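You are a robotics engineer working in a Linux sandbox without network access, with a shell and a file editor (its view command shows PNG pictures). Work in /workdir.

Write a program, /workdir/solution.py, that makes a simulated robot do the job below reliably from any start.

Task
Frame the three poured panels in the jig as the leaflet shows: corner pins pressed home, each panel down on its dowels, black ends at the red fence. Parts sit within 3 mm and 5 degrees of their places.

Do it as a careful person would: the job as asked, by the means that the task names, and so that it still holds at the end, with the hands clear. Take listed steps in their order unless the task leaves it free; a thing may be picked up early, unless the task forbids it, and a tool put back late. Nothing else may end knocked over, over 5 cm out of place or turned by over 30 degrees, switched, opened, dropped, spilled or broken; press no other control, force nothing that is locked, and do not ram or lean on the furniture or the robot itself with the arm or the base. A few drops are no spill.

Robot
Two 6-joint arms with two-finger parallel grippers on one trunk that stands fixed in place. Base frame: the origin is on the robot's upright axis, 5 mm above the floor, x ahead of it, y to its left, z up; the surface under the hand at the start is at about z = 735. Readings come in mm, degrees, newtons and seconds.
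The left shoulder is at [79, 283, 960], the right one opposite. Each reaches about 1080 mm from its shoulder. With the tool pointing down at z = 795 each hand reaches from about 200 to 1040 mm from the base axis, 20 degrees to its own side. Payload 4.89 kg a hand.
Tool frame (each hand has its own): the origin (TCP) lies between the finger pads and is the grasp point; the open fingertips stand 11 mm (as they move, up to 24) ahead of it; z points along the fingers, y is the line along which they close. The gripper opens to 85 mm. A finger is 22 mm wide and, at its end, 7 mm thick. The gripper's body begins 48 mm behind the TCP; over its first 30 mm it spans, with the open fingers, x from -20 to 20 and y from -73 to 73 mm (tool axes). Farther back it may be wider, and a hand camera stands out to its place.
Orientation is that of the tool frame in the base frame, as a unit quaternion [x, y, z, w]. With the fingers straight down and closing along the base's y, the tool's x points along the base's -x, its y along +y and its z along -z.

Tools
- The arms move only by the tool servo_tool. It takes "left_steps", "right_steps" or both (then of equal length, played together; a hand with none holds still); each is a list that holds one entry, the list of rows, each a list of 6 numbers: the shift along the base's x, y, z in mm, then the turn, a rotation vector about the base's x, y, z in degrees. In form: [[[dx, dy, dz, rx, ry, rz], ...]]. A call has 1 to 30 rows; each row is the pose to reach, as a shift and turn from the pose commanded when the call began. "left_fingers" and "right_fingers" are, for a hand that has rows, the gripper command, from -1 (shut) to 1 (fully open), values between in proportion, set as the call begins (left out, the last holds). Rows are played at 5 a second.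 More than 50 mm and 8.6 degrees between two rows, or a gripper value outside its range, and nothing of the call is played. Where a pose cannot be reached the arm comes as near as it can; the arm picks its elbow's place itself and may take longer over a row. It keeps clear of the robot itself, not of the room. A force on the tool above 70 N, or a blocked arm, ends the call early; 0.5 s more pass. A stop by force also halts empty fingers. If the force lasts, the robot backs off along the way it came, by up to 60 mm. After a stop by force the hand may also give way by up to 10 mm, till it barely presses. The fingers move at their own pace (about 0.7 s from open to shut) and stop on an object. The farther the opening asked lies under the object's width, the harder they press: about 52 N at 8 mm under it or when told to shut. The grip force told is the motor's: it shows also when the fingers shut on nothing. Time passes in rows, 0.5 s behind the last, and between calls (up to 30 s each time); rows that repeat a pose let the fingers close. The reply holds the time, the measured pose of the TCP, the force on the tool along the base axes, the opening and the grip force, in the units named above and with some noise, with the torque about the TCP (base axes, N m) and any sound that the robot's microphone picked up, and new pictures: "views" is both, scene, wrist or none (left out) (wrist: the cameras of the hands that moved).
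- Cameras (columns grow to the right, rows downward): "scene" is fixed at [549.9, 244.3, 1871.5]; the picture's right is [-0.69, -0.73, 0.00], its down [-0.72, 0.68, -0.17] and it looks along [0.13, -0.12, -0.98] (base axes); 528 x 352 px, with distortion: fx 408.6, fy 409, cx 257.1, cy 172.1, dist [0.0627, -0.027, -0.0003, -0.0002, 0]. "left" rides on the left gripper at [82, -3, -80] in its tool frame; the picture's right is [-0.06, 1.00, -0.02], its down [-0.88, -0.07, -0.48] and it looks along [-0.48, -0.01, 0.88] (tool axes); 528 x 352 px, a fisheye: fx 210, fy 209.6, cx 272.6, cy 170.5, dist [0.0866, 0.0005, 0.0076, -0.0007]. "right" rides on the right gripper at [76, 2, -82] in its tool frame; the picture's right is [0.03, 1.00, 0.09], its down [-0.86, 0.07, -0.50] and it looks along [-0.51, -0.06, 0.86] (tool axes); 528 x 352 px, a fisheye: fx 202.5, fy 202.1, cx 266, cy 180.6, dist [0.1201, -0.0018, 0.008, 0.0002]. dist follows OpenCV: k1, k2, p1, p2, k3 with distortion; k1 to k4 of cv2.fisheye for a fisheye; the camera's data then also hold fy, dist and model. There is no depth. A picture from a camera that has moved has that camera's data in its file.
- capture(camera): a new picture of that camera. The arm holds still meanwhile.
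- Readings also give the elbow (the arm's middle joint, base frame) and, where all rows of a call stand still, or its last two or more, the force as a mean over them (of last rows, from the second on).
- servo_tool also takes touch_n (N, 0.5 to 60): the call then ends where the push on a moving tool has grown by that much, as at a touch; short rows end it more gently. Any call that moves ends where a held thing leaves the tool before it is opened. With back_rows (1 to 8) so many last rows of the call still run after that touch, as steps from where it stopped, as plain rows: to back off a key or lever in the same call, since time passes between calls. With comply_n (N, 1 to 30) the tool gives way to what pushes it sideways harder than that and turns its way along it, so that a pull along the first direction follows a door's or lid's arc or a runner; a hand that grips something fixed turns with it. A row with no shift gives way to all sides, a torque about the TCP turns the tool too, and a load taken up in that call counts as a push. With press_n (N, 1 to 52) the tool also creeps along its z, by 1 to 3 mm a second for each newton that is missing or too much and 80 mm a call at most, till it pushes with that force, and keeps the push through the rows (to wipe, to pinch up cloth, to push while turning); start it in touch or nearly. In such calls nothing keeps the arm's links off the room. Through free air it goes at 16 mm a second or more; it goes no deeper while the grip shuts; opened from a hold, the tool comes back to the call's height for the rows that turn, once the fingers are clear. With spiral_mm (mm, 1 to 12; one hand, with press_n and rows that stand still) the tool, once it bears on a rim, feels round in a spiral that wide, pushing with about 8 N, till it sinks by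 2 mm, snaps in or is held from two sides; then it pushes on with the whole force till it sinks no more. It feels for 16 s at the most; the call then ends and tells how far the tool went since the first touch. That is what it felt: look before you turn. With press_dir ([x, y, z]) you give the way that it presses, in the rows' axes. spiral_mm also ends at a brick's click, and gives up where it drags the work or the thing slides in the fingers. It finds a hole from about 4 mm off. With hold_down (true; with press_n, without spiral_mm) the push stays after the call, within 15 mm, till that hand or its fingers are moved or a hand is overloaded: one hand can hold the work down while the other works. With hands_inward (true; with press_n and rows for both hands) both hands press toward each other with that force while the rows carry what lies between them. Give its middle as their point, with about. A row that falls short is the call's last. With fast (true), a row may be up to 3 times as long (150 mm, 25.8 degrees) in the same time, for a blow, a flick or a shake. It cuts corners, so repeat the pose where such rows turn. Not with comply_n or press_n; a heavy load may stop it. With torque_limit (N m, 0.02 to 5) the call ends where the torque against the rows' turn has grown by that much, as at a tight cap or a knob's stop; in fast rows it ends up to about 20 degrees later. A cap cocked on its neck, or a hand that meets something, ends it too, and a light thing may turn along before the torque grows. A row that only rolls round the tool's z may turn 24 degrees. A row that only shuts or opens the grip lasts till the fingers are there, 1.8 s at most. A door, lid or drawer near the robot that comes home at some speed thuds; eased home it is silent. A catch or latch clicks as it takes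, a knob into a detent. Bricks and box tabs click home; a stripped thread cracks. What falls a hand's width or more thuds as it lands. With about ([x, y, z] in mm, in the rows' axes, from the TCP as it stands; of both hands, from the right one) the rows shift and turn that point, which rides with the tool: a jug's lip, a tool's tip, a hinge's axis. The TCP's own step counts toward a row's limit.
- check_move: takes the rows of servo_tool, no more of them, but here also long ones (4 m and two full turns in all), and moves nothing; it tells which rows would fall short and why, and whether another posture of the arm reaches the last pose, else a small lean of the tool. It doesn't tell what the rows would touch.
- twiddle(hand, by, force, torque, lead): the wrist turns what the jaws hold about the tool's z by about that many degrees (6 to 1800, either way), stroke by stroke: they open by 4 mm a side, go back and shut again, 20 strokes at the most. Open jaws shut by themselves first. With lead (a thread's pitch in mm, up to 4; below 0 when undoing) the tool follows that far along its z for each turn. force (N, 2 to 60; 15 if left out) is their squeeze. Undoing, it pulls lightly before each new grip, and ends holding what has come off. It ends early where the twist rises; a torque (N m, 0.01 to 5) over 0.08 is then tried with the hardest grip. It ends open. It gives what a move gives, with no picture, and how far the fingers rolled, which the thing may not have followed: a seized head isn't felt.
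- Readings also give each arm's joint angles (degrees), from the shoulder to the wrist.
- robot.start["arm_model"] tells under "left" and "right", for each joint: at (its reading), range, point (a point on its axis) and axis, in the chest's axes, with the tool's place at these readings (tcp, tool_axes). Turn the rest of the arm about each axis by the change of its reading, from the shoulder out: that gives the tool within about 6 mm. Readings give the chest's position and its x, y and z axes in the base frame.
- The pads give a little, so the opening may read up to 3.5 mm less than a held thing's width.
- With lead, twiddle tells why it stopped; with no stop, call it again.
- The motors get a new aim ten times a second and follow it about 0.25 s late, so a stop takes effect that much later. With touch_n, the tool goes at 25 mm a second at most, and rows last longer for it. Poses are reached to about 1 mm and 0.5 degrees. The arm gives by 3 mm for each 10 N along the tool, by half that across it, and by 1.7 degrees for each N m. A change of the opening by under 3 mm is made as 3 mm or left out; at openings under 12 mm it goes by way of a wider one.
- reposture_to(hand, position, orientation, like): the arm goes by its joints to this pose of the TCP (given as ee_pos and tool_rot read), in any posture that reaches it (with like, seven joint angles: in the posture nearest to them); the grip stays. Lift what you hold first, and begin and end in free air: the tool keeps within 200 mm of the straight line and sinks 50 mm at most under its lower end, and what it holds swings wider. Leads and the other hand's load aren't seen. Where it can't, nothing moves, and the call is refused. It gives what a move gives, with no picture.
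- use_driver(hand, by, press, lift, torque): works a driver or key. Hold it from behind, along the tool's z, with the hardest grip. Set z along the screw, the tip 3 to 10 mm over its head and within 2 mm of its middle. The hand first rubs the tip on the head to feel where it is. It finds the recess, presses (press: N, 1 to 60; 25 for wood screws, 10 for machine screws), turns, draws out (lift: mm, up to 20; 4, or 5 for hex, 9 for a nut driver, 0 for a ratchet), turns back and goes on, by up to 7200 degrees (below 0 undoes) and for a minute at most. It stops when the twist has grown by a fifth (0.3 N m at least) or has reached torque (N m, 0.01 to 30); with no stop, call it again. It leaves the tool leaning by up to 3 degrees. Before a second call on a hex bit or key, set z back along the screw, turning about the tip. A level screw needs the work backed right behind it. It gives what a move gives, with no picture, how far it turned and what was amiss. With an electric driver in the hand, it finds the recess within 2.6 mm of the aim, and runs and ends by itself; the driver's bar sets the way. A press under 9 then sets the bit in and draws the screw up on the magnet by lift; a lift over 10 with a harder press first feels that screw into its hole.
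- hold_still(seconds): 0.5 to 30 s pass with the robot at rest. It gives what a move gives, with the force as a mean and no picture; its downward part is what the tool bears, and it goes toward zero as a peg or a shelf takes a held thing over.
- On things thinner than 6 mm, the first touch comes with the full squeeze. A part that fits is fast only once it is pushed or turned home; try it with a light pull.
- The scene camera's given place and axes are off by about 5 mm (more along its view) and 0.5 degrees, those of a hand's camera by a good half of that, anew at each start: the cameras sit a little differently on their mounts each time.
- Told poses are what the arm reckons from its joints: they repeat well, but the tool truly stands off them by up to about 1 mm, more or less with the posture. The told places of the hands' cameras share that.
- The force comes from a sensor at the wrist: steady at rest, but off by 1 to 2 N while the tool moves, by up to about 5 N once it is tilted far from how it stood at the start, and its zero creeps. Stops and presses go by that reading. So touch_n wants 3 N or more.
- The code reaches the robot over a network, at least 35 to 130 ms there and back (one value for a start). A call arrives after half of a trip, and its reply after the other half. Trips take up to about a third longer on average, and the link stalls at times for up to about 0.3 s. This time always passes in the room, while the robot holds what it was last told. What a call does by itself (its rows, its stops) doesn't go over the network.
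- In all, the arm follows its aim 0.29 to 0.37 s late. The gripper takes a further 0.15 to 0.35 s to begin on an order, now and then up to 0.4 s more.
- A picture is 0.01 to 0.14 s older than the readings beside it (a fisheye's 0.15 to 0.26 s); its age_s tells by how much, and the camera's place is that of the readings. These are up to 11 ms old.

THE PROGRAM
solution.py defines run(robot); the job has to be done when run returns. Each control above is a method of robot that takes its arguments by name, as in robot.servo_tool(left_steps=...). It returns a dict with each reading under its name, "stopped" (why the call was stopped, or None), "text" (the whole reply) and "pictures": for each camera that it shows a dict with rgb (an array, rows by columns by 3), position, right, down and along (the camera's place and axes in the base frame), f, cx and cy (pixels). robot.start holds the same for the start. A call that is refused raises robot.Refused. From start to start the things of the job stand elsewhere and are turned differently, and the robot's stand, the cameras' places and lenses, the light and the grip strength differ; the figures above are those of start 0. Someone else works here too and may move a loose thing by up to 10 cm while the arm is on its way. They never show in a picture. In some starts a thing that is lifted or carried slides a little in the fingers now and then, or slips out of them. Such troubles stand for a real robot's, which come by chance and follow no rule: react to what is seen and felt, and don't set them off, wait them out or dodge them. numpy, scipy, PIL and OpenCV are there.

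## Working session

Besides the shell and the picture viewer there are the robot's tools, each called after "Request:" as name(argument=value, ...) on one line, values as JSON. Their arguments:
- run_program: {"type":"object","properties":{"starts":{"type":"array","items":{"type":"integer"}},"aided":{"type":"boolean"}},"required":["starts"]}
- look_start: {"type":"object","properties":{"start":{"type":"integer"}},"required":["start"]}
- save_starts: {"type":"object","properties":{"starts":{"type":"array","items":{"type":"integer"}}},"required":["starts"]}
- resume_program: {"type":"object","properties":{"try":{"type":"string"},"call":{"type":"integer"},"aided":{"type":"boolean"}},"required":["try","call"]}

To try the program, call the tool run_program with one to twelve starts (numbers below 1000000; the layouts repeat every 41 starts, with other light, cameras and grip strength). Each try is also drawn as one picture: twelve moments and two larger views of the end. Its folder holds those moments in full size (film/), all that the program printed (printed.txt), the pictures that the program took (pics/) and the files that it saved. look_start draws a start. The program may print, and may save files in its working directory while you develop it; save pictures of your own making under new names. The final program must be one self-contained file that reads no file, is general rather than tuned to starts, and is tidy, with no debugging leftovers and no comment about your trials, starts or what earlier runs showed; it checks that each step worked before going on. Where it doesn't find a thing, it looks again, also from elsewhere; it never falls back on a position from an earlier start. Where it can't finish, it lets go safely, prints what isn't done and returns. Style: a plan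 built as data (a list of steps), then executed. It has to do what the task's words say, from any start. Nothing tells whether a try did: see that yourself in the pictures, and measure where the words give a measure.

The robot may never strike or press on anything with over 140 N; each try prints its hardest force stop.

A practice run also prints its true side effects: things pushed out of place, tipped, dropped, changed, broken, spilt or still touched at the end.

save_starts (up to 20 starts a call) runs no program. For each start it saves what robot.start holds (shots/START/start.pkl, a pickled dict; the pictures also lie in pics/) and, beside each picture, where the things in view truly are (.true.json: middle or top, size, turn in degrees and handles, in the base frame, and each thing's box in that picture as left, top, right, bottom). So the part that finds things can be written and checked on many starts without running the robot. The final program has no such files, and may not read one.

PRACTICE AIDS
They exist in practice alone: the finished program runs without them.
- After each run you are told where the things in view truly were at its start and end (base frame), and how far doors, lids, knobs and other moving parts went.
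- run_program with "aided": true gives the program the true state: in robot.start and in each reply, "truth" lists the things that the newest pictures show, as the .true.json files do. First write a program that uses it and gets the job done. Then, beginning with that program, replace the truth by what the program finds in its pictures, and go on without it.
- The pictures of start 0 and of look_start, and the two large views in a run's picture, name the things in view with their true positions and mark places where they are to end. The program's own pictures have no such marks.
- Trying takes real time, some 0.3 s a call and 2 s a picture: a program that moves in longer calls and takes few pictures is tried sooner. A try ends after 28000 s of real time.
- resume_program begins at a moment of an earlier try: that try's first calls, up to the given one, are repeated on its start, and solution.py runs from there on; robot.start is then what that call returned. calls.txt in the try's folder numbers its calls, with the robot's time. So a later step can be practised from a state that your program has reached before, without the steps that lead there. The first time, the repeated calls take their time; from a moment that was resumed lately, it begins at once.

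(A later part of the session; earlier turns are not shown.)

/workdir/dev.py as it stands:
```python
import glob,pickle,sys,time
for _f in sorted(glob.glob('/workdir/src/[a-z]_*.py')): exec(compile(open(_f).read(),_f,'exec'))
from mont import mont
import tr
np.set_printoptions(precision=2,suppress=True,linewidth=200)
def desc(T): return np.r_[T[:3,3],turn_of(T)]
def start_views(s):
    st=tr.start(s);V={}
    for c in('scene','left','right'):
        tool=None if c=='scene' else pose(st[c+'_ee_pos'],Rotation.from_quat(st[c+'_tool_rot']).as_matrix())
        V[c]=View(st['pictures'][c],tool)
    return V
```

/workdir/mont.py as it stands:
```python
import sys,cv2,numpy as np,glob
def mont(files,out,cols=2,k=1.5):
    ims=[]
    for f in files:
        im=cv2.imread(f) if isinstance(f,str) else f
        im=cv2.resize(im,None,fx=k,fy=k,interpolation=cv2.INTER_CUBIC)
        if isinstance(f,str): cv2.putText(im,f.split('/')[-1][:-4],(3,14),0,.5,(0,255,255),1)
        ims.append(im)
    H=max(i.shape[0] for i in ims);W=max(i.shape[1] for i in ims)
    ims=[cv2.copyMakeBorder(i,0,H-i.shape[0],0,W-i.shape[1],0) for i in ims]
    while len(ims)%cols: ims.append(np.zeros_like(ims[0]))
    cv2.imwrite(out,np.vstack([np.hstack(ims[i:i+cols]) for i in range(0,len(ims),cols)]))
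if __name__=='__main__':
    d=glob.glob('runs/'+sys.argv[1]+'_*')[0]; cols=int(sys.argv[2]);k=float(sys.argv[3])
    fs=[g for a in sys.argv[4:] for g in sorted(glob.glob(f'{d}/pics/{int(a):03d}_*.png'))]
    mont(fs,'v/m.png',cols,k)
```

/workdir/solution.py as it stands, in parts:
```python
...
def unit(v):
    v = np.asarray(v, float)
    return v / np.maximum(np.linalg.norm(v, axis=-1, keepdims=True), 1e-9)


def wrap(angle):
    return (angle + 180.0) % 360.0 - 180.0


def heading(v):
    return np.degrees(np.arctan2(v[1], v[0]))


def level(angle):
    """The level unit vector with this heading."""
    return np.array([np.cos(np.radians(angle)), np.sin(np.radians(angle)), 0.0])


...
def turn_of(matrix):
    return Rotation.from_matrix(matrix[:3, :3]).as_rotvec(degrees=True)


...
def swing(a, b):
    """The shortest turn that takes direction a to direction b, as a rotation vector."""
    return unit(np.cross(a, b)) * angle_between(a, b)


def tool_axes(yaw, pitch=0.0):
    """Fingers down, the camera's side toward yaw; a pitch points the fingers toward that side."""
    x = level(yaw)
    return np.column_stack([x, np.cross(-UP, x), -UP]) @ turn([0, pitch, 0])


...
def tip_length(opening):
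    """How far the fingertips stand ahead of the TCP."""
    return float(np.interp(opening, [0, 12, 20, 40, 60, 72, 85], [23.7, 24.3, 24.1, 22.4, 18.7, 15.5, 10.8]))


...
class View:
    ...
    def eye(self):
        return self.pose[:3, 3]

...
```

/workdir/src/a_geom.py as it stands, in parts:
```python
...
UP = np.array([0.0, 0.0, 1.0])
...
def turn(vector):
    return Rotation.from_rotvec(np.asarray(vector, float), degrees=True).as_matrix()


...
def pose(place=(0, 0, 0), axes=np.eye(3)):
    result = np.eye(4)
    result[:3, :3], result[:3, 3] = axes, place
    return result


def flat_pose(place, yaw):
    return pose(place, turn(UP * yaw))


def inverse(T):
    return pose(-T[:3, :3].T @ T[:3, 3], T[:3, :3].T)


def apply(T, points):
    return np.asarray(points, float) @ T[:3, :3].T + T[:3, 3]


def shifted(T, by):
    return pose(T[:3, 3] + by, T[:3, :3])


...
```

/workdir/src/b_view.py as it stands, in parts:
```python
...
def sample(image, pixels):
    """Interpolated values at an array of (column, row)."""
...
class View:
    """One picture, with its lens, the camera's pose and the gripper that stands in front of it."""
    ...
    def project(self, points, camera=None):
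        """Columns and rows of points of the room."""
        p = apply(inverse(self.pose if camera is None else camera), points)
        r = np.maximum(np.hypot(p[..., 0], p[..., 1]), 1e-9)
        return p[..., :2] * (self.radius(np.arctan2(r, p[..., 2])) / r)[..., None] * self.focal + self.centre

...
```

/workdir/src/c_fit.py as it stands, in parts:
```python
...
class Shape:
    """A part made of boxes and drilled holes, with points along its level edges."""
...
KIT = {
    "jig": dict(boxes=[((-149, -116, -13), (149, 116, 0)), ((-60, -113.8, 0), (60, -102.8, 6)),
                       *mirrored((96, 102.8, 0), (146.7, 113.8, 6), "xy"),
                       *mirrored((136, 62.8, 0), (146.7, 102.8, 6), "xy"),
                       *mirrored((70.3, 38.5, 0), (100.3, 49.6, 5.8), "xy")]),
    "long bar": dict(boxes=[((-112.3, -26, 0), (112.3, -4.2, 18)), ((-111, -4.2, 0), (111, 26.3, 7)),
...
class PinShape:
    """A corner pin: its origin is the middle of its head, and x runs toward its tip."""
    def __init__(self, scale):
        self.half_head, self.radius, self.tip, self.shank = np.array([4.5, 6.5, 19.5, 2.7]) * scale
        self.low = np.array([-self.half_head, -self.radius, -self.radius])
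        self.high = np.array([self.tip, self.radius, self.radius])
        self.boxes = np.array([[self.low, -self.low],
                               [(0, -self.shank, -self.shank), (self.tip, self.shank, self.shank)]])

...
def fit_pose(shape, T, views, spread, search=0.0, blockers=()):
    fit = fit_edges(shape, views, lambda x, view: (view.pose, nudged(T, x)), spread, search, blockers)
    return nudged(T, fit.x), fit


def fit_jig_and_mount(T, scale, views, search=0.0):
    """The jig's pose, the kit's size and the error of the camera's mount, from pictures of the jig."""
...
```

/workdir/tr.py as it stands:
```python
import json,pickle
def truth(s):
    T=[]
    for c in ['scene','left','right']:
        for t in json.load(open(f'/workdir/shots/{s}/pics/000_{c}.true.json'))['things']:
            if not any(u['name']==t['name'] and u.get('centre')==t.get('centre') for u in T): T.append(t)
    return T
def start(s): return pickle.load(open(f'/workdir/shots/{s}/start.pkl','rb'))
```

```bash
cd /workdir && cat > t9.py <<'E'
from dev import *
ims=[]
for s in range(41):
    T=tr.truth(s)
    j=[t for t in T if 'jig' in t['name']][0];pb=[t for t in T if t['name']=='panel board'][0];bb=[t for t in T if t['name']=='frame bar board']
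    for t in T:
        if 'framing leaf' in t['name']:
            print(s,t['centre'],t['size'],t['yaw'],t.get('tilt'),t['foot_top_z'],round(j['size'][0]/298,3),apply(inverse(flat_pose(t['centre'],t['yaw'])),j['centre']).round(),pb['size'],pb['yaw'],bb and bb[0]['size'])
E
python3 t9.py; python3 - <<'E'
import pickle
for side in('left','right'):
  for i,e in enumerate(pickle.load(open(f'/workdir/runs/006_start0/{side}.pkl','rb'))): print(side,i,e['tool'][:3,3],e['tool'][:3,2].round(2))
E
```

```text
4 [953.0, -195.0, 878.0] [443.0, 203.0, 280.0] -136.0 0 [738.0, 1018.0] 0.956 [  -9. -307. -132.] [249.0, 287.0, 24.0] -127.0 []
5 [750.0, 506.0, 868.0] [391.0, 179.0, 247.0] -102.0 0 [744.0, 992.0] 1.03 [ 112. -349. -114.] [268.0, 309.0, 26.0] -82.0 [252.0, 299.0, 6.0]
11 [938.0, -173.0, 866.0] [394.0, 181.0, 249.0] -148.0 0 [741.0, 990.0] 0.956 [  57. -317. -116.] [249.0, 287.0, 24.0] -133.0 []
12 [938.0, -180.0, 857.0] [388.0, 178.0, 245.0] -134.0 0 [735.0, 980.0] 0.946 [  -1. -303. -114.] [246.0, 284.0, 24.0] -131.0 [273.0, 297.0, 6.0]
14 [1012.0, -178.0, 863.0] [402.0, 185.0, 254.0] -140.0 0 [735.0, 990.0] 0.973 [  66. -352. -119.] [253.0, 292.0, 24.0] -129.0 []
15 [806.0, 292.0, 865.0] [397.0, 182.0, 251.0] -90.0 0 [739.0, 990.0] 1.013 [ -77. -270. -116.] [263.0, 304.0, 25.0] -100.0 [278.0, 309.0, 6.0]
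17 [1032.0, -125.0, 875.0] [431.0, 198.0, 272.0] -125.0 0 [739.0, 1011.0] 0.936 [ -19. -374. -128.] [243.0, 281.0, 23.0] -119.0 []
19 [913.0, -203.0, 864.0] [414.0, 190.0, 261.0] -132.0 0 [734.0, 995.0] 1.003 [ -10. -300. -121.] [261.0, 301.0, 25.0] -135.0 [271.0, 288.0, 6.0]
21 [848.0, 399.0, 869.0] [435.0, 200.0, 275.0] -98.0 0 [732.0, 1007.0] 0.943 [  22. -396. -129.] [245.0, 283.0, 24.0] -96.0 [273.0, 309.0, 6.0]
22 [933.0, -247.0, 872.0] [396.0, 181.0, 250.0] -135.0 0 [747.0, 997.0] 0.943 [   8. -367. -117.] [245.0, 283.0, 24.0] -135.0 [262.0, 294.0, 6.0]
23 [884.0, -304.0, 877.0] [440.0, 202.0, 278.0] -130.0 0 [738.0, 1016.0] 1.054 [ -50. -315. -130.] [274.0, 316.0, 26.0] -140.0 [266.0, 278.0, 6.0]
25 [938.0, -235.0, 876.0] [441.0, 202.0, 279.0] -126.0 0 [736.0, 1015.0] 1.003 [-116. -352. -130.] [261.0, 301.0, 25.0] -146.0 []
26 [903.0, -203.0, 867.0] [397.0, 182.0, 251.0] -135.0 0 [742.0, 993.0] 1.044 [  -2. -366. -116.] [272.0, 314.0, 26.0] -129.0 [248.0, 298.0, 6.0]
28 [926.0, -127.0, 876.0] [438.0, 201.0, 277.0] -139.0 0 [738.0, 1015.0] 1.077 [   3. -279. -128.] [280.0, 323.0, 27.0] -141.0 [266.0, 316.0, 6.0]
30 [1026.0, -172.0, 853.0] [388.0, 178.0, 245.0] -115.0 0 [730.0, 975.0] 1.04 [ -88. -353. -114.] [271.0, 312.0, 26.0] -125.0 []
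33 [910.0, -313.0, 868.0] [390.0, 179.0, 246.0] -125.0 0 [745.0, 991.0] 1.017 [ -82. -333. -114.] [264.0, 305.0, 25.0] -128.0 []
34 [879.0, 372.0, 887.0] [443.0, 203.0, 280.0] -80.0 0 [747.0, 1027.0] 1.027 [ -77. -336. -131.] [267.0, 308.0, 26.0] -89.0 [242.0, 319.0, 6.0]
36 [940.0, -307.0, 867.0] [427.0, 196.0, 270.0] -135.0 0 [732.0, 1002.0] 0.93 [ -19. -349. -126.] [241.0, 278.0, 23.0] -132.0 []
38 [987.0, -139.0, 884.0] [430.0, 197.0, 272.0] -135.0 0 [748.0, 1020.0] 0.953 [  30. -293. -127.] [248.0, 286.0, 24.0] -127.0 []
left 0 [750.5  73.6 875.1] [ 0. -0. -1.]
left 1 [718.1  64.6 874.9] [ 0. -0. -1.]
left 2 [703.4  86.4 875.2] [ 0. -0. -1.]
left 3 [699.8 101.3 852.6] [ 0.44 -0.24 -0.87]
left 4 [740.7 108.1 875.4] [-0. -0. -1.]
left 5 [712.9 105.5 874.4] [-0.  0. -1.]
left 6 [683.2 140.8 819.5] [ 0.32 -0.39 -0.86]
left 7 [762.2 149.3 819.2] [-0.23 -0.44 -0.87]
left 8 [696.   22.7 819.2] [ 0.24  0.44 -0.86]
left 9 [843.5 -38.3 979.7] [ 0.56 -0.43 -0.71]
left 10 [ 818.7 -131.6  873.9] [ 0.57 -0.42 -0.71]
left 11 [751.9  74.4 875.1] [ 0. -0. -1.]
left 12 [745.3 213.6 794.1] [-0.01  0.   -1.  ]
left 13 [632.8   1.  795.7] [ 0. -0. -1.]
left 14 [680.5 112.3 794.7] [ 0. -0. -1.]
left 15 [774.  -74.3 795.3] [-0.    0.01 -1.  ]
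left 16 [694.  240.8 790.5] [ 0.5  -0.28 -0.82]
left 17 [729.5  85.9 756.8] [ 0.  0. -1.]
left 18 [728.9  86.2 764.6] [ 0.  0. -1.]
left 19 [728.8  86.1 768.3] [-0.01  0.   -1.  ]
left 20 [729.3  85.9 770. ] [-0. -0. -1.]
left 21 [728.4  85.4 770.3] [ 0.01  0.   -1.  ]
left 22 [729.1  86.3 769.6] [-0.  0. -1.]
left 23 [729.5  85.8 772.3] [ 0.16  0.3  -0.94]
left 24 [728.7  85.8 772.2] [-0.16 -0.3  -0.94]
left 25 [729.9  85.7 770.7] [-0.33 -0.62 -0.71]
left 26 [729.2  85.6 770.9] [ 0.33  0.62 -0.71]
right 0 [ 566.7 -109.9  789.6] [ 0.  0. -1.]
right 1 [509.2  -8.  790. ] [ 0. -0. -1.]
right 2 [ 461.4 -217.6  790.2] [-0. -0. -1.]
right 3 [484.8  11.8 801.8] [ 0.47  0.17 -0.86]
right 4 [ 639.4 -192.5  825. ] [-0.  0. -1.]
right 5 [ 559.2 -222.5  904.8] [ 0. -0. -1.]
right 6 [ 397.3 -401.1 1081.2] [ 0.59 -0.   -0.81]
right 7 [ 380.  -419.8 1100. ] [ 0.22 -0.6  -0.77]
```

```bash
cd /workdir && cat > t9.py <<'E'
from dev import *
ME=pose([2.2,-.14,1.8],turn([-.31,-.24,-.28]))
log=pickle.load(open('runs/006_start0/left.pkl','rb'));V=[View(e['pic'],e['tool'],e['w'],ME) for e in log]
def flat(v,T,w,h,step):
    g=np.stack(np.meshgrid(np.arange(-w,w+.1,step),np.arange(h,-h-.1,-step),[0]),-1)[:,:,0]
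    im=sample(v.rgb,v.project(apply(T,g)))[...,::-1].astype(np.uint8).copy()
    for x in range(-300,301,50): cv2.line(im,(int((x+w)/step),0),(int((x+w)/step),2000),(255,0,255) if x==0 else (255,200,0),1)
    for y in range(-300,301,50): cv2.line(im,(0,int((h-y)/step)),(2000,int((h-y)/step)),(255,0,255) if y==0 else (255,200,0),1)
    return im
L=flat_pose([979,-147,735],-127)
ims=[flat(V[9],L,260,200,1)]
for i in(9,10): ims.append(flat(V[i],L@pose((0,-96,0),turn((62,0,0)))@pose((0,150,0)),260,200,1))
r=pickle.load(open('runs/006_start0/right.pkl','rb'));R=[View(e['pic'],e['tool'],e['w']) for e in r]
B=flat_pose([542,-201,735],-124)
ims.append(flat(R[5],shifted(B,UP*6),182,160,.7));ims.append(flat(R[5],shifted(B,UP*24),182,160,.7));ims.append(log[9]['pic']['rgb'][...,::-1].copy())
mont(ims,'v/m.png',3,1)
E
python3 t9.py
```

```text
(no output)
```

View /workdir/v/m.png

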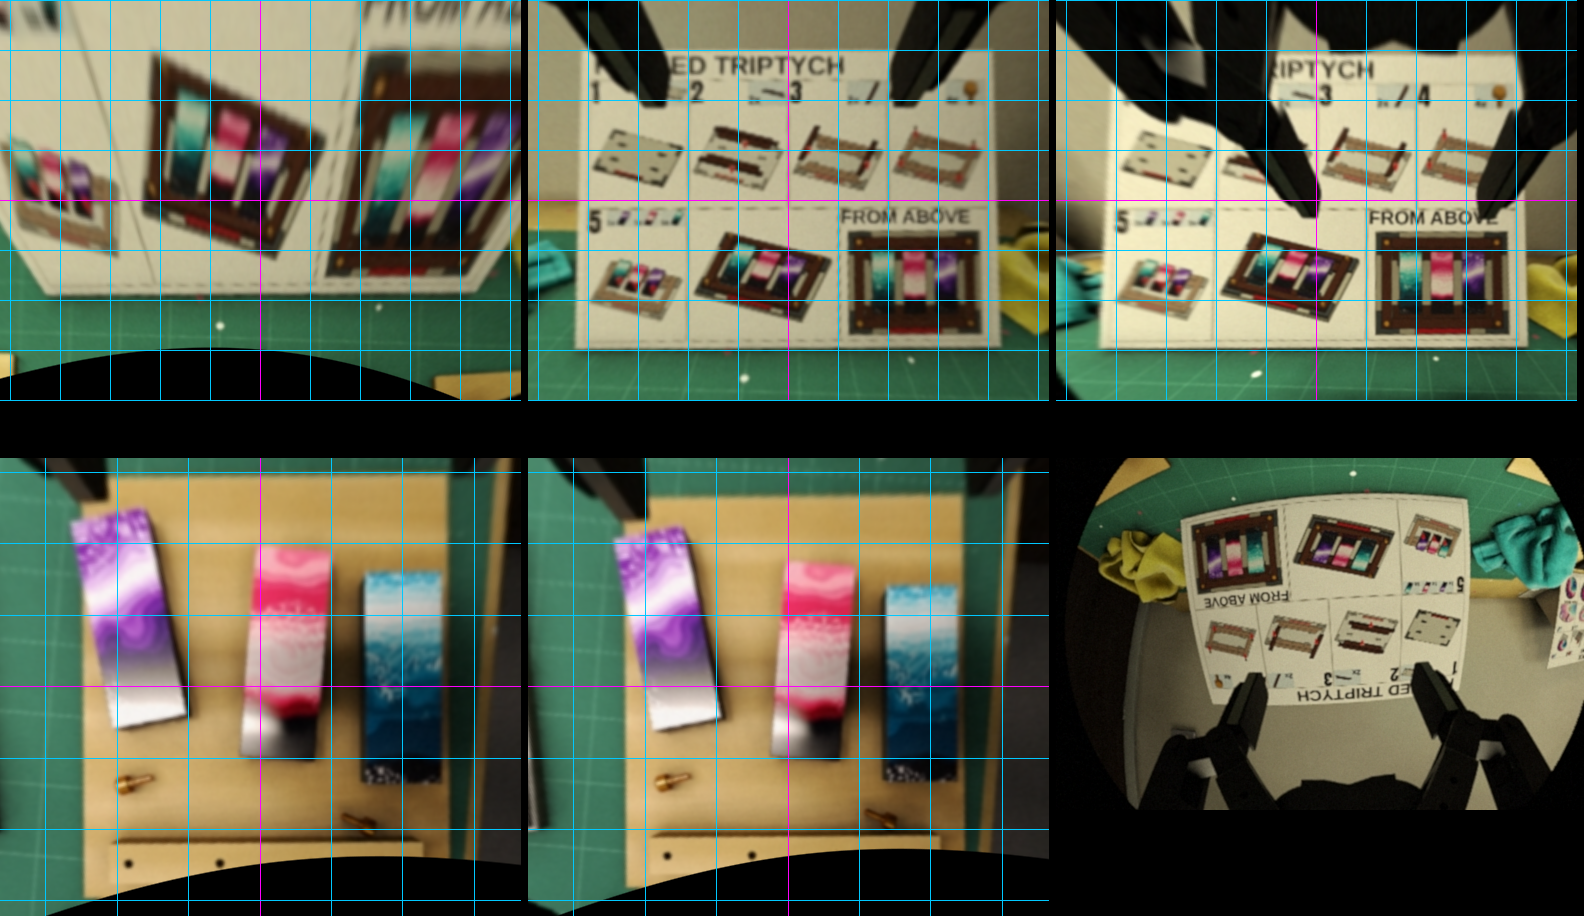

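```bash
cd /workdir && cat > t9.py <<'E'
from dev import *
ims=[];E=[]
for s in range(41):
    V=start_views(s);E.append(V['scene'].eye)
    if s%2 and s>6: continue
    v=V['right']
    g=np.stack(np.meshgrid(np.arange(1500,-1000,-10.),np.arange(600,-1900,-10.),[-5],indexing='ij'),-1)[:,:,0]
    im=(255*(sample(v.rgb,v.project(g))/255)**.7)[...,::-1].astype(np.uint8).copy()
    for p in[(0,0),(60,-420),(290,-660)]: cv2.circle(im,((600-p[1])//10,(1500-p[0])//10),8,(0,0,255),1)
    cv2.putText(im,str(s),(3,14),0,.5,(0,255,255),1)
    ims.append(im)
mont(ims,'v/m.png',6,1);E=np.array(E);print(E.min(0),E.max(0));print(E[np.argsort(E[:,1])[:8]])
E
python3 t9.py
```

```text
[-153.5 -167.3 1394.7] [ 620.1  705.1 2192.8]
[[ 336.4 -167.3 1824.8]
 [ 155.8 -125.2 1633. ]
 [-143.2 -121.6 1394.7]
 [ 332.5  -51.7 1840.9]
 [  97.8  -45.5 1775.6]
 [ 299.8  -42.2 1843.8]
 [ 206.2    6.7 2152.5]
 [  84.8    9.  1689.6]]
```

View /workdir/v/m.png

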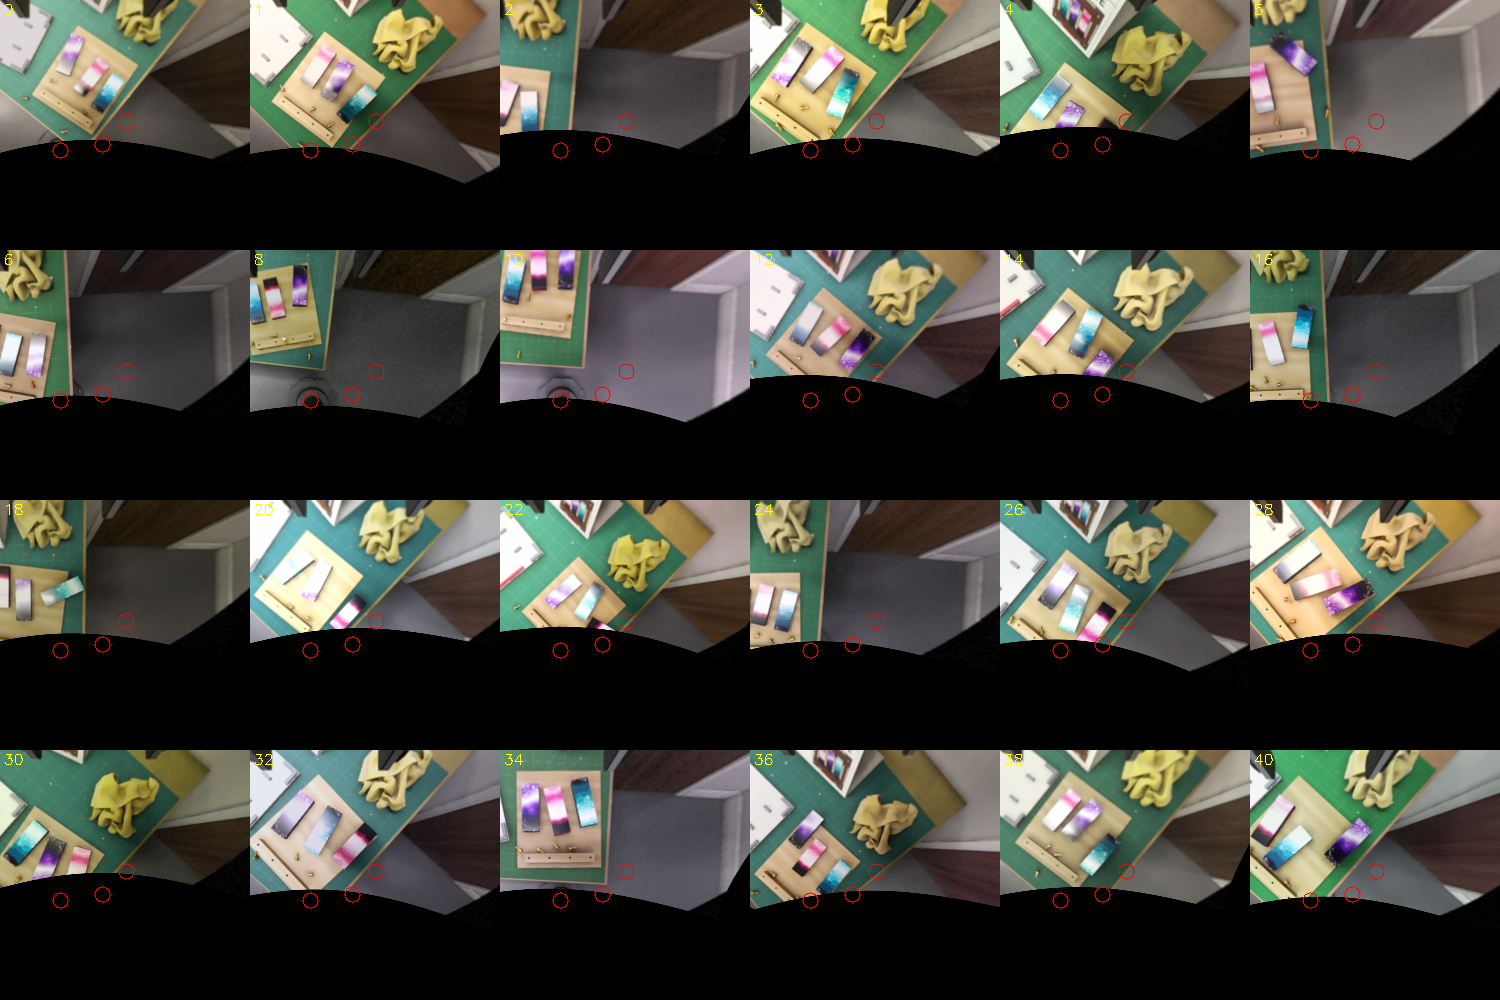

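```bash
cd /workdir && sed -i 's/(-149, -116, -13)/(-149, -116, -12.3)/; s/np.array(\[4.5, 6.5, 19.5, 2.7\])/np.array([4.2, 6.5, 19.8, 2.7])/' src/c_fit.py && cat > src/d_find.py <<'E'


# ---------------------------------------------------------------- finding things by their colours

# Hue ranges in the plane of log(red / green) and log(blue / green), and the least strength of each.
HUES = {"green": (170, 240, 0.2), "teal": (150, 184, 0.25), "purple": (45, 90, 0.2),
        "pink": (12, 40, 0.2), "red": (-24, 12, 0.35)}


def ramp(value, low, high):
    return np.clip((value - low) / (high - low), 0, 1)


class Chart:
    """A picture redrawn as if seen square onto the x-y plane of a pose."""

    def __init__(self, view, T, half, step):
        self.pose, self.step = T, step
        marks = np.arange(-(half // step), half // step + 1) * step
        self.points = apply(T, np.stack(np.meshgrid(marks, marks, [0.0]), -1)[:, :, 0])
        pixels = view.project(self.points)
        self.rgb, self.seen = sample(view.rgb, pixels), sample(view.clear, pixels) > 0.9
        red, green, blue = np.log(self.rgb + 6).transpose(2, 0, 1)
        self.tint = (red - green) + 1j * (blue - green)
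        self.brightness = self.rgb.max(-1) / np.percentile(view.rgb.max(-1), 97)

    def colour(self, name):
        low, high, strength = HUES[name]
        inside = (high - low) / 2 - abs(wrap(np.angle(self.tint, deg=True) - (low + high) / 2))
        return self.seen * ramp(inside, -3, 3) * ramp(abs(self.tint), strength, 1.6 * strength)

    def white(self):
        return self.seen * ramp(abs(self.tint), 0.3, 0.15) * ramp(self.brightness, 0.45, 0.75)


def matches(chart, zones, yaws, apart):
    """Poses and scores, the best first, at which each zone of a pattern is filled with what belongs there.

    A zone is a map over the chart and a test of the pattern's x and y."""
    marks = np.arange(-(240 // chart.step), 240 // chart.step + 1) * chart.step
    grid = marks + 1j * marks[:, None]
    best, best_yaw = np.zeros((2, *chart.seen.shape))
    for yaw in yaws:
        local, score = grid * np.exp(-1j * np.radians(yaw)), 1.0
        for values, test in zones:
            zone = test(local.real, local.imag)
            used = abs(marks) <= abs(marks[zone.any(0) | zone.any(1)]).max()
            kernel = np.float32(zone[used][:, used] / zone.sum())
            score = score * cv2.filter2D(np.float32(values), -1, kernel, borderType=cv2.BORDER_CONSTANT)
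        best_yaw[score > best] = yaw
        best = np.maximum(best, score)
    while best.max() > 1e-4:
        at = np.unravel_index(best.argmax(), best.shape)
        yield pose(chart.points[at], chart.pose[:3, :3] @ turn(UP * best_yaw[at])), best[at]
        best[np.linalg.norm(chart.points - chart.points[at], axis=-1) < apart] = 0


def box(half_x, low_y, high_y, middle_x=0.0):
    return lambda x, y: (abs(x - middle_x) < half_x) & (y > low_y) & (y < high_y)


def spot_jig(views, middle, half):
    """Likely poses of the jig: a white plate with a red fence along one side."""
    charts = [Chart(view, pose(middle), half, 5) for view in views]
    white = np.max([chart.white() for chart in charts], 0)
    red = np.max([chart.colour("red") for chart in charts], 0)
    zones = [(white, box(135, -95, 105)), (white, box(135, -95, 105)), (red, box(60, -120, -97)),
             (1 - white, lambda x, y: box(180, -140, 145)(x, y) & ~box(152, -110, 118)(x, y))]
    return matches(charts[0], zones, range(0, 360, 5), 100)


def spot_leaflet(views, jig):
    """Likely poses of the leaflet's foot: a long edge between the mat and white paper with print on it."""
    charts = [Chart(view, pose(jig[:3, 3] - 12 * UP), 650, 5) for view in views]
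    off_jig = (abs(apply(inverse(jig), charts[0].points)[..., :2]) > (170, 135)).any(-1)
    white = np.max([chart.white() for chart in charts], 0) * off_jig
    green = np.max([chart.colour("green") for chart in charts], 0)
    ink = np.max([chart.colour("purple") for chart in charts], 0)
    zones = [(green, box(200, -20, -2)), (1 - green, box(200, 2, 20)), (white, box(200, 2, 50)),
             (ndimage.maximum_filter(ink, 25), box(200, 30, 150))]
    return ((foot, score) for foot, score in matches(charts[0], zones, range(0, 360, 3), 120)
            if apply(inverse(foot), jig[:3, 3])[1] < -120)


def card_on(foot):
    """The plane of the leaflet, which leans back from its foot."""
    return foot @ pose(axes=turn([60, 0, 0]))


def read_leaflet(view, foot):
    """The panels' colours from left to right in the drawing from above, and where that drawing is."""
    chart = Chart(view, card_on(foot) @ pose((60, 80, 0)), 220, 3)
    readings = []
    for order in itertools.permutations(("teal", "pink", "purple")):
        zones = [(chart.colour(name), box(10, -12, 16, x)) for name, x in zip(order, (-31, 0, 31))]
        zones += [(chart.colour("red"), box(24, -58, -42)), (1 - chart.colour("green"), box(50, 22, 36))]
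        T, score = next(matches(chart, zones, (-3, 0, 3), 50), (chart.pose, 0.0))
        readings.append((score, order, T[:3, 3]))
    (second, _, _), (score, order, place) = sorted(readings, key=lambda reading: reading[0])[-2:]
    trace("leaflet", order, score, second)
    return (order, place) if score > max(0.005, 3 * second) else (None, None)
E
cat > src/e_arm.py <<'E'


# ---------------------------------------------------------------- the arms

class Setback(Exception):
    """Something did not go as meant."""


UPPER_ARM, FOREARM, SIDE_OFFSET, WRIST, HAND = 425.0, 392.0, 134.0, 100.0, 242.0
JOINT_RANGES = np.array([(-120, 120), (-70, 105), (16, 158), (20, 235), (22, 158), (-169, 169)])


def hand_balls(opening):
    """Balls (x, y, z, radius in the tool frame) that cover the fingers, the gripper, its camera and the wrist."""
    tip, half = tip_length(opening), opening / 2
    balls = [(0, 0, -68, 22), (0, 0, -112, 40), (0, 0, -170, 48), (0, 0, -242, 65), (80, 0, -84, 25)]
    for side in (-1, 1):
        balls += [(x, side * (half + 3.5), tip - z, 3.5) for x in (-8, -3, 3, 8) for z in (3.5, 9, 16, 24, 32)]
        balls += [(0, side * (half + 18), tip - 54, 16), (0, side * 52, -66, 22)]
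    return np.array(balls, float)


class Arm:
    """One arm: its readings, what it can reach, and moves to poses given in the base frame."""

    def __init__(self, robot, side):
        self.robot, self.side, self.sign = robot, side, 1 if side == "left" else -1
        self.base = np.add(robot.start["chest position"], robot.start["arm_model"][side]["point"][0])
        self.mount_error = np.eye(4)
        self.read(robot.start)
        self.aim = self.tool

    def read(self, reply):
        axes = Rotation.from_quat(reply[f"{self.side}_tool_rot"]).as_matrix()
        self.tool, self.opening = pose(reply[f"{self.side}_ee_pos"], axes), reply[f"{self.side}_grip_width"]
        self.heard = reply.get("heard") or ""

    def view(self, reply=None):
        reply = reply or self.robot.capture(camera=self.side)
        return View(reply["pictures"][self.side], self.tool, self.opening, self.mount_error)

    def posture(self, T):
        """The joint angles for a tool pose, and the place of the forearm's end."""
        x, z = T[:3, 0], T[:3, 2]
        wrist = T[:3, 3] - HAND * z - self.base
        swivel = heading(wrist) + self.sign * np.degrees(np.arcsin(min(SIDE_OFFSET / np.hypot(*wrist[:2]), 1)))
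        ahead, aside = level(swivel), level(swivel + 90)
        link = unit(np.cross(z, aside))
        end = wrist - WRIST * link
        span = (end @ ahead) ** 2 + end[2] ** 2
        elbow = np.arccos(np.clip((span - UPPER_ARM ** 2 - FOREARM ** 2) / (2 * UPPER_ARM * FOREARM), -1, 1))
        shoulder = (np.arctan2(end @ ahead, end[2])
                    - np.arctan2(FOREARM * np.sin(elbow), UPPER_ARM + FOREARM * np.cos(elbow)))
        angles = np.degrees([shoulder, elbow, shoulder + elbow + np.arctan2(link[2], link @ ahead),
                             np.pi / 2 + self.sign * np.arcsin(z @ aside),
                             self.sign * np.arctan2(x @ np.cross(z, link), -x @ link)])
        return np.array([-self.sign * swivel, *angles]), self.base + end

    def reaches(self, T):
        angles, _ = self.posture(T)
        wrist = T[:3, 3] - HAND * T[:3, 2]
        return ((angles > JOINT_RANGES[:, 0]).all() and (angles < JOINT_RANGES[:, 1]).all()
                and np.hypot(*(wrist - self.base)[:2]) > 265 and wrist[0] > 150 and np.hypot(*wrist[:2]) > 260)

    def line(self, start, goal, step=45.0, bulge=(0, 0, 0)):
        """Poses from start to goal, rolling the way round that the wrist's range allows."""
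        leans = [swing(-UP, T[:3, 2]) for T in (start, goal)]
        yaws = [heading(turn(-lean) @ T[:3, 0]) for lean, T in zip(leans, (start, goal))]
        change = self.posture(goal)[0] - self.posture(start)[0]
        roll = self.sign * (change[5] - change[0])
        roll += wrap(yaws[1] - yaws[0] - roll)
        way, tilt, bulge = goal[:3, 3] - start[:3, 3], leans[1] - leans[0], np.asarray(bulge, float)
        count = int(np.ceil(max((np.linalg.norm(way) + np.pi * np.linalg.norm(bulge)) / step,
                                (abs(roll) + np.linalg.norm(tilt)) / 8, 1)))
        return [pose(start[:3, 3] + t * way + np.sin(np.pi * t) * bulge,
                     turn(leans[0] + t * tilt) @ tool_axes(yaws[0] + t * roll))
                for t in np.arange(1, count + 1) / count]

    def play(self, poses, opening=None, **options):
        """Play the poses as rows; returns why the arm stopped early, if it did."""
        if opening is not None:
            options[f"{self.side}_fingers"] = float(np.clip(opening / 42.5 - 1, -1, 1))
        for first in range(0, len(poses), 30):
            batch = poses[first:first + 30]
            rows = [np.r_[T[:3, 3] - self.aim[:3, 3], turn_of(T @ inverse(self.aim))].tolist() for T in batch]
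            reply = self.robot.servo_tool(**{f"{self.side}_steps": [rows]}, **options)
            self.read(reply)
            self.aim = batch[-1]
            if reply["stopped"] or np.linalg.norm(self.tool[:3, 3] - self.aim[:3, 3]) > 6:
                self.aim = self.tool
                return reply["stopped"] or "the arm fell short"
        return None

    def follow(self, poses, opening=None):
        """Move through free air, and let the pose reached correct the idea of what was commanded."""
        stopped = self.play(poses, opening)
        if stopped:
            raise Setback(stopped)
        error = inverse(self.aim) @ self.tool
        self.aim = self.aim @ pose(0.5 * error[:3, 3], turn(0.5 * turn_of(error)))

    def move(self, goal, step=45.0, opening=None):
        self.follow(self.line(self.aim, goal, step), opening)

    def shift(self, by, step=20.0):
        self.move(shifted(self.aim, by), step)

    def fingers(self, opening):
        self.play([self.aim], opening)

    def feel(self, goal, step=2.0, force=3.5):
        """Move straight toward the goal until something is touched; tells whether it was."""
        start, way = self.aim, unit(goal[:3, 3] - self.aim[:3, 3])
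        stopped = self.play(self.line(start, goal, step), touch_n=force)
        if stopped and "as was asked" not in stopped:
            raise Setback(stopped)
        if stopped:
            self.aim = shifted(start, way * (way @ (self.tool[:3, 3] - start[:3, 3])))
        return bool(stopped)

    def press(self, forces, rows=6, **options):
        """Press straight down, harder each time until a snap is heard; gives the pose under load."""
        for force in forces:
            self.play([self.aim] * rows, press_n=force, press_dir=[0, 0, -1], **options)
            if "snap" in self.heard:
                break
        return self.tool
E
cat > src/f_bench.py <<'E'


# ---------------------------------------------------------------- the workbench and the way round it

@dataclass(eq=False)
class Part:
    kind: str
    shape: object
    pose: np.ndarray
    colour: str = ""
    seated: bool = False

    @property
    def place(self):
        return self.pose[:3, 3]


TABLE_Z = 735.0         # roughly, until it is measured on the jig
OVERHEAD = 1075.0       # a TCP height that clears everything on the table
DETOURS = [(0, 0, 0)] + [size * way for size in (70, 150, 250) for way in [*map(level, range(0, 360, 45)), UP]]


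class Bench:
    """What is known of the things on the table, and safe moves of the working arm among them."""

    def __init__(self, robot):
        self.robot, self.arm = robot, Arm(robot, "left")
        self.table, self.scale, self.shapes = TABLE_Z, 1.0, {}
        self.jig = self.leaflet = None
        self.parts, self.colours = [], ()

    def clearance(self, T, opening, skip=None):
        """The least distance of the hand at this pose from the jig and the parts."""
        balls = hand_balls(opening)
        return min((part.shape.distance(apply(inverse(part.pose) @ T, balls[:, :3])) - balls[:, 3]).min()
                   for part in [self.jig, *self.parts] if part is not skip)

    def is_free(self, T, load=()):
        """Whether the arm reaches this pose and keeps off the leaflet, with a load given as balls."""
        if not self.arm.reaches(T):
            return False
        balls = np.array([*hand_balls(40), *load])
        centres, radii = np.vstack([apply(T, balls[:, :3]), self.arm.posture(T)[1]]), np.append(balls[:, 3], 70)
        if self.leaflet is None:
            return (centres[:, 2] - radii).min() > OVERHEAD - 35
        return (self.leaflet.shape.distance(apply(inverse(self.leaflet.pose), centres)) > radii).all()

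    def raised(self, T):
        """The pose, lifted if need be so that the fingers and their load pass over all the parts."""
        least = OVERHEAD if self.leaflet is None else self.table + 88
        return shifted(T, UP * max(0.0, least - T[2, 3]))

    def travel(self, goal, opening=None, load=()):
        """Go up, across and down to the goal, round whatever is in the way, and come to rest."""
        arm = self.arm
        start, end = self.raised(arm.aim), self.raised(goal)
        for bulge in DETOURS:
            across = arm.line(start, end, bulge=bulge)
            if all(self.is_free(T, load) for T in across[:-1]):
                arm.follow(arm.line(arm.aim, start, 25) + across + arm.line(end, goal, 20) + [goal], opening)
                return
        raise Setback("no free way for the arm")

    def look(self, target, distance, yaw, pitch=0.0, opening=None):
        """A picture of the target, from the pose nearest to the one asked that the arm can take."""
        outward = np.cross(-UP, level(heading(target - self.arm.base)))
        choices = itertools.product(range(-180, 180, 30), range(-30, 50, 10), (0, 50, 100))
        for roll, lean, farther in sorted(choices, key=lambda c: abs(c[0]) + 1.5 * abs(c[1]) + c[2]):
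            axes = turn(lean * outward) @ tool_axes(yaw + roll, pitch + 7)
            in_tool = (80, 0, -80) + (distance + farther) * turn([0, -7, 0])[:, 2]
            T = pose(target - axes @ in_tool, axes)
            if self.is_free(T) and self.is_free(self.raised(T)):
                self.travel(self.raised(T), opening)
                return self.arm.view()
        raise Setback("no place to look from")

    def park_idle_arm(self):
        idle = Arm(self.robot, "right")
        idle.move(self.raised(idle.tool))
        idle.move(pose((420, -420, 1100), tool_axes(160)))
        idle.move(pose((250, -690, 1100), tool_axes(120)))

    def find_jig(self):
        """Find the jig roughly, from high above."""
        middle = np.array([600, 200, TABLE_Z + 12])
        self.wide_views = [View(self.robot.start["pictures"]["scene"]), self.arm.view(self.robot.start)]
        for lookout in ((0, 200, 0), (0, -250, 0), (-100, 500, 0), (200, 0, 0), (0, 0, 0)):
            for guess, _ in itertools.islice(spot_jig(self.wide_views[-2:], middle, 750), 2):
                if self.confirm_jig(guess[:3, 3]):
                    return
            view = self.look(middle + lookout, 430, 180)
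            self.wide_views += [View(self.robot.capture(camera="scene")["pictures"]["scene"]), view]
        raise Setback("the jig was not found")

    def confirm_jig(self, place):
        view = self.look(place, 420, 180)
        guess, _ = next(spot_jig([view], place, 300), (pose(place), 0))
        fits = [(*fit_pose(Shape(**KIT["jig"], scale=scale), guess, [view], [20, 20, 8, 0.1, 0.1, 0.1], 12), scale)
                for scale in np.arange(0.88, 1.13, 0.03)]
        T, fit, self.scale = max(fits, key=lambda found: found[1].support)
        trace("jig", T, fit.support, self.scale)
        self.jig = Part("jig", Shape(**KIT["jig"], scale=self.scale), T)
        self.wide_views.append(view)
        self.jig_views = [view]
        return fit.support > 0.45

    def find_leaflet(self):
        """Find the leaflet, to keep clear of it, and read the order of the panels."""
        for yaw in (90, 270, 0, 180):
            self.wide_views.append(self.look(self.jig.place, 420, yaw))
            for foot, score in itertools.islice(spot_leaflet(self.wide_views, self.jig.pose), 2):
                trace("foot", foot, score)
                view = self.look(apply(card_on(foot), (60, 60, 0)), 400, heading(foot[:3, 0]) - 90, -18 - yaw / 30)
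                self.colours, drawing = read_leaflet(view, foot)
                if self.colours:
                    self.foot = foot @ pose((apply(inverse(foot), drawing)[0] - 125, 0, 0))
                    self.leaflet = Part("leaflet", Shape([((-245, 0, -200), (245, 345, 15))]), card_on(self.foot))
                    trace("leaflet foot", self.foot)
                    return
        raise Setback("the leaflet could not be read")

    def calibrate(self):
        """Measure the kit's size, the table's height and the error of the camera's mount on the jig."""
        T, views, facing = self.jig.pose, self.jig_views, heading(self.foot[:3, 0]) - 90
        for aside, distance, yaw, pitch in ((-60, 290, 0, -15), (60, 200, -70, 0), (0, 200, 0, -25),
                                            (-60, 200, 70, 30)):
            views.append(self.look(T[:3, 3] + aside * self.foot[:3, 0], distance, facing + yaw, pitch))
            for _ in range(2):
                T, self.scale, self.arm.mount_error, fit = fit_jig_and_mount(T, self.scale, views)
            trace("calibrated", T, self.scale, self.arm.mount_error, fit.support)
        if fit.support < 0.5:
            raise Setback("the jig could not be measured")
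        self.shapes = {kind: Shape(**sizes, scale=self.scale) for kind, sizes in KIT.items()}
        self.shapes["pin"] = PinShape(self.scale)
        self.jig, self.table = Part("jig", self.shapes["jig"], T), T[2, 3] - 12 * self.scale
E
cat > hook.py <<'E'


import pickle, time, zlib
np.set_printoptions(precision=2, suppress=True, linewidth=200)
LOG = []
def trace(*a):
    def f(x):
        if isinstance(x, np.ndarray) and x.shape == (4, 4):
            return np.r_[x[:3, 3], Rotation.from_matrix(x[:3, :3]).as_euler('ZYX', degrees=True)]
        return round(float(x), 3) if isinstance(x, (float, np.floating)) else x
    import warnings
    with warnings.catch_warnings():
        warnings.simplefilter('ignore'); TRACE.append(' '.join(map(str, [f'[{len(LOG)}]', *map(f, a)])))
TRACE = []
class Logged:
    def __init__(s, robot): s.r = robot; s.start = robot.start; s.Refused = robot.Refused
    def __getattr__(s, name):
        def call(**kw):
            o = getattr(s.r, name)(**kw); LOG.append((name, kw, dict(o))); return o
        return call
_run = run
def run(robot):
    t = time.time(); c = time.process_time()
    try: _run(Logged(robot))
    finally:
        trace('real', time.time() - t, 'cpu', time.process_time() - c)
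        open('trace.txt', 'w').write('\n'.join(TRACE) + '\n')
        for _, _, o in LOG:
            o['pictures'] = {k: {a: b for a, b in p.items() if a != 'rgb'} for k, p in (o.get('pictures') or {}).items()}
        pickle.dump((dict(robot.start), LOG), open('log.pkl', 'wb'))
E
cat > ex6.py <<'E'
def run(robot):
    b=Bench(robot)
    b.park_idle_arm();b.find_jig();b.find_leaflet();b.calibrate()
    along=b.foot[:3,0];facing=heading(along)-90
    for side in(-1,1):
        for d,yaw,dist in((230,0,380),(400,0,380),(330,90,300)):
            b.look(b.jig.place+side*d*along,dist,facing+yaw)
    seen=[]
    for _,_,o in LOG:
        for t in o.get('truth') or []:
            if 'pin' in t['name'] and all(np.linalg.norm(np.subtract(t['centre'],c))>15 for c in seen): seen.append(t['centre'])
    for c in seen[:4]:
        b.look(np.array(c),170,facing,-25,30);b.look(np.array(c),160,facing,25,30)
E
cat src/*.py ex6.py hook.py > solution.py
cat >> dev.py <<'E'
def run(r): pass
exec(open('/workdir/hook.py').read())
class _P(list):
    def append(s,x): print(x)
TRACE=_P()
def load(n):
    d=glob.glob(f'/workdir/runs/{int(n):03d}_*')[0];st,log=pickle.load(open(d+'/log.pkl','rb'))
    files=sorted(glob.glob(d+'/pics/*.png'),key=lambda f:int(f.split('/')[-1].split('_')[0]));files=[f for f in files if not f.split('/')[-1].startswith('000')]
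    k=0
    for _,_,o in log:
        for c,p in o['pictures'].items():
            p['rgb']=cv2.imread(files[k])[...,::-1].copy();p['file']=files[k];k+=1
    return st,log
E
cat > t9.py <<'E'
from dev import *
for s in range(41):
    T=tr.truth(s);V=start_views(s);t=time.time()
    j=[t for t in T if 'jig' in t['name']][0]
    (a,sa),(b,sb)=itertools.islice(spot_jig([V['scene'],V['left']],np.array([600,200,747]),750),2)
    L=list(itertools.islice(spot_leaflet([V['scene'],V['left']],a),2))
    lf=[t for t in T if 'framing leaf' in t['name']]
    print(s,(a[:2,3]-j['centre'][:2]).round(),round(wrap(heading(a[:3,0])-j['yaw'])),round(sa,3),round(sb,3),'|',[round(float(x[1]),3) for x in L],desc(inverse(flat_pose(lf[0]['centre'],lf[0]['yaw']))@L[0][0]).round()[[0,1,5]] if lf else apply(inverse(L[0][0]),a[:3,3]).round(),round(time.time()-t,1),end=' ')
    read_leaflet(V['scene'],L[0][0])
E
python3 t9.py
```

```text
0 [-4. -1.] -2 0.476 0.13 | [0.666, 0.34] [ -53. -242.   12.] 2.4 [0] leaflet ('teal', 'pink', 'purple') 0.028 0.0
1 [1. 1.] -2 0.817 0.221 | [0.472, 0.228] [  35. -266.   12.] 2.4 [0] leaflet ('teal', 'pink', 'purple') 0.0 0.0
2 [4. 1.] 5 0.35 0.107 | [0.742, 0.375] [  28. -200.   12.] 2.3 [0] leaflet ('teal', 'pink', 'purple') 0.059 0.0
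3 [-14. -17.] -5 0.422 0.174 | [0.67, 0.275] [ -49. -255.   12.] 2.3 [0] leaflet ('purple', 'pink', 'teal') 0.018 0.0
4 [ 9. -7.] -1 0.524 0.158 | [0.76, 0.443] [-35. -91.  -2.] 2.3 [0] leaflet ('teal', 'purple', 'pink') 0.178 0.0
5 [-10.  -4.] -4 0.387 0.125 | [0.431, 0.173] [ -7. -83.  -3.] 2.3 [0] leaflet ('pink', 'purple', 'teal') 0.001 0.0
6 [7. 4.] -2 0.621 0.092 | [0.541, 0.263] [  36. -230.   12.] 2.3 [0] leaflet ('purple', 'teal', 'pink') 0.089 0.002
7 [-8. -4.] 3 0.561 0.126 | [0.746, 0.348] [ -35. -299.   12.] 2.3 [0] leaflet ('purple', 'pink', 'teal') 0.137 0.0
8 [13.  2.] 6 0.46 0.084 | [0.499, 0.216] [  47. -194.   12.] 2.4 [0] leaflet ('teal', 'pink', 'purple') 0.027 0.0
9 [-7.  1.] 1 0.486 0.097 | [0.511, 0.266] [  90. -239.   12.] 2.3 [0] leaflet ('teal', 'pink', 'purple') 0.085 0.0
10 [10. -2.] 2 0.482 0.176 | [0.66, 0.358] [  26. -229.   12.] 2.3 [0] leaflet ('teal', 'pink', 'purple') 0.363 0.003
11 [ 8. -6.] -5 0.629 0.091 | [0.781, 0.406] [-20. -85.  -2.] 2.4 [0] leaflet ('teal', 'pink', 'purple') 0.255 0.001
12 [9. 9.] 2 0.575 0.127 | [0.691, 0.397] [-17. -90.   2.] 2.3 [0] leaflet ('teal', 'pink', 'purple') 0.367 0.003
13 [-5. -7.] 4 0.422 0.132 | [0.388, 0.247] [ -77. -254.   12.] 2.4 [0] leaflet ('teal', 'pink', 'purple') 0.035 0.0
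14 [-5. 11.] 7 0.44 0.086 | [0.566, 0.286] [ -8. -75.  -1.] 2.4 [0] leaflet ('purple', 'pink', 'teal') 0.096 0.0
15 [-1. -4.] 1 0.611 0.328 | [0.487, 0.403] [ 12. -91.  -0.] 2.3 [0] leaflet ('pink', 'purple', 'teal') 0.013 0.0
16 [ 8. -9.] 5 0.534 0.085 | [0.568, 0.258] [ -28. -208.   12.] 2.4 [0] leaflet ('pink', 'purple', 'teal') 0.324 0.0
17 [ -2. -10.] -1 0.471 0.101 | [0.695, 0.387] [ 10. -93.   2.] 2.4 [0] leaflet ('teal', 'pink', 'purple') 0.259 0.001
18 [ 0. -2.] 0 0.809 0.142 | [0.686, 0.344] [  54. -226.   12.] 2.5 [0] leaflet ('purple', 'pink', 'teal') 0.181 0.0
19 [3. 0.] -1 0.729 0.128 | [0.643, 0.311] [ -5. -89.   0.] 2.4 [0] leaflet ('pink', 'purple', 'teal') 0.015 0.0
20 [0. 2.] -1 0.467 0.107 | [0.651, 0.268] [ -14. -210.   12.] 2.3 [0] leaflet ('teal', 'pink', 'purple') 0.019 0.0
21 [-3.  8.] 1 0.475 0.074 | [0.651, 0.315] [ -47. -101.   -1.] 2.3 [0] leaflet ('purple', 'pink', 'teal') 0.381 0.001
22 [ 2. -7.] 0 0.773 0.104 | [0.676, 0.377] [ 22. -67.  -0.] 2.2 [0] leaflet ('pink', 'purple', 'teal') 0.029 0.0
23 [0. 8.] 2 0.643 0.176 | [0.768, 0.359] [ -30. -102.    1.] 2.2 [0] leaflet ('purple', 'pink', 'teal') 0.203 0.001
24 [ 11. -10.] 5 0.429 0.084 | [0.545, 0.252] [  25. -189.   12.] 2.3 [0] leaflet ('pink', 'purple', 'teal') 0.001 0.0
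25 [-1. -6.] -1 0.563 0.09 | [0.808, 0.354] [-16. -89.  -0.] 2.3 [0] leaflet ('purple', 'teal', 'pink') 0.028 0.0
26 [-6. -2.] 5 0.425 0.098 | [0.81, 0.365] [  7. -82.  -0.] 2.3 [0] leaflet ('pink', 'purple', 'teal') 0.115 0.0
27 [ 247. -318.] 33 0.138 0.06 | [0.285, 0.204] [  36. -246.   12.] 2.3 [0] leaflet ('purple', 'pink', 'teal') 0.0 0.0
28 [-1.  3.] -2 0.542 0.136 | [0.762, 0.58] [-51. -91.   1.] 2.3 [0] leaflet ('teal', 'pink', 'purple') 0.081 0.0
29 [0. 6.] -1 0.733 0.144 | [0.786, 0.46] [ -32. -270.   12.] 2.3 [0] leaflet ('pink', 'purple', 'teal') 0.343 0.001
30 [-3.  8.] -4 0.683 0.141 | [0.329, 0.146] [-13. -95.   1.] 2.3 [0] leaflet ('purple', 'teal', 'pink') 0.028 0.001
31 [ -4. -14.] 0 0.741 0.171 | [0.541, 0.31] [  50. -220.   12.] 2.3 [0] leaflet ('purple', 'pink', 'teal') 0.035 0.0
32 [ 0. -6.] -3 0.219 0.094 | [0.547, 0.261] [  64. -219.   12.] 2.4 [0] leaflet ('purple', 'pink', 'teal') 0.241 0.001
33 [11.  0.] 1 0.513 0.103 | [0.669, 0.296] [ -5. -77.  -1.] 2.3 [0] leaflet ('pink', 'purple', 'teal') 0.264 0.0
34 [ 0. -5.] 2 0.639 0.117 | [0.681, 0.379] [-18. -87.  -1.] 2.4 [0] leaflet ('purple', 'teal', 'pink') 0.209 0.003
35 [5. 0.] -1 0.542 0.133 | [0.822, 0.417] [  45. -210.   12.] 2.3 [0] leaflet ('pink', 'purple', 'teal') 0.047 0.0
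36 [ 8. -3.] 0 0.554 0.148 | [0.798, 0.432] [-26. -97.  -0.] 2.3 [0] leaflet ('pink', 'purple', 'teal') 0.006 0.0
37 [ 1. 17.] 1 0.589 0.155 | [0.371, 0.18] [ -58. -242.   12.] 2.3 [0] leaflet ('purple', 'pink', 'teal') 0.019 0.0
38 [ 6. -7.] -1 0.759 0.147 | [0.556, 0.324] [-23. -96.  -0.] 2.3 [0] leaflet ('purple', 'pink', 'teal') 0.139 0.001
39 [-7. -2.] 1 0.483 0.087 | [0.623, 0.297] [ -64. -257.   12.] 2.3 [0] leaflet ('purple', 'pink', 'teal') 0.007 0.0
40 [-4. -1.] 0 0.517 0.12 | [0.654, 0.319] [ -74. -229.   12.] 2.3 [0] leaflet ('pink', 'purple', 'teal') 0.168 0.0
```

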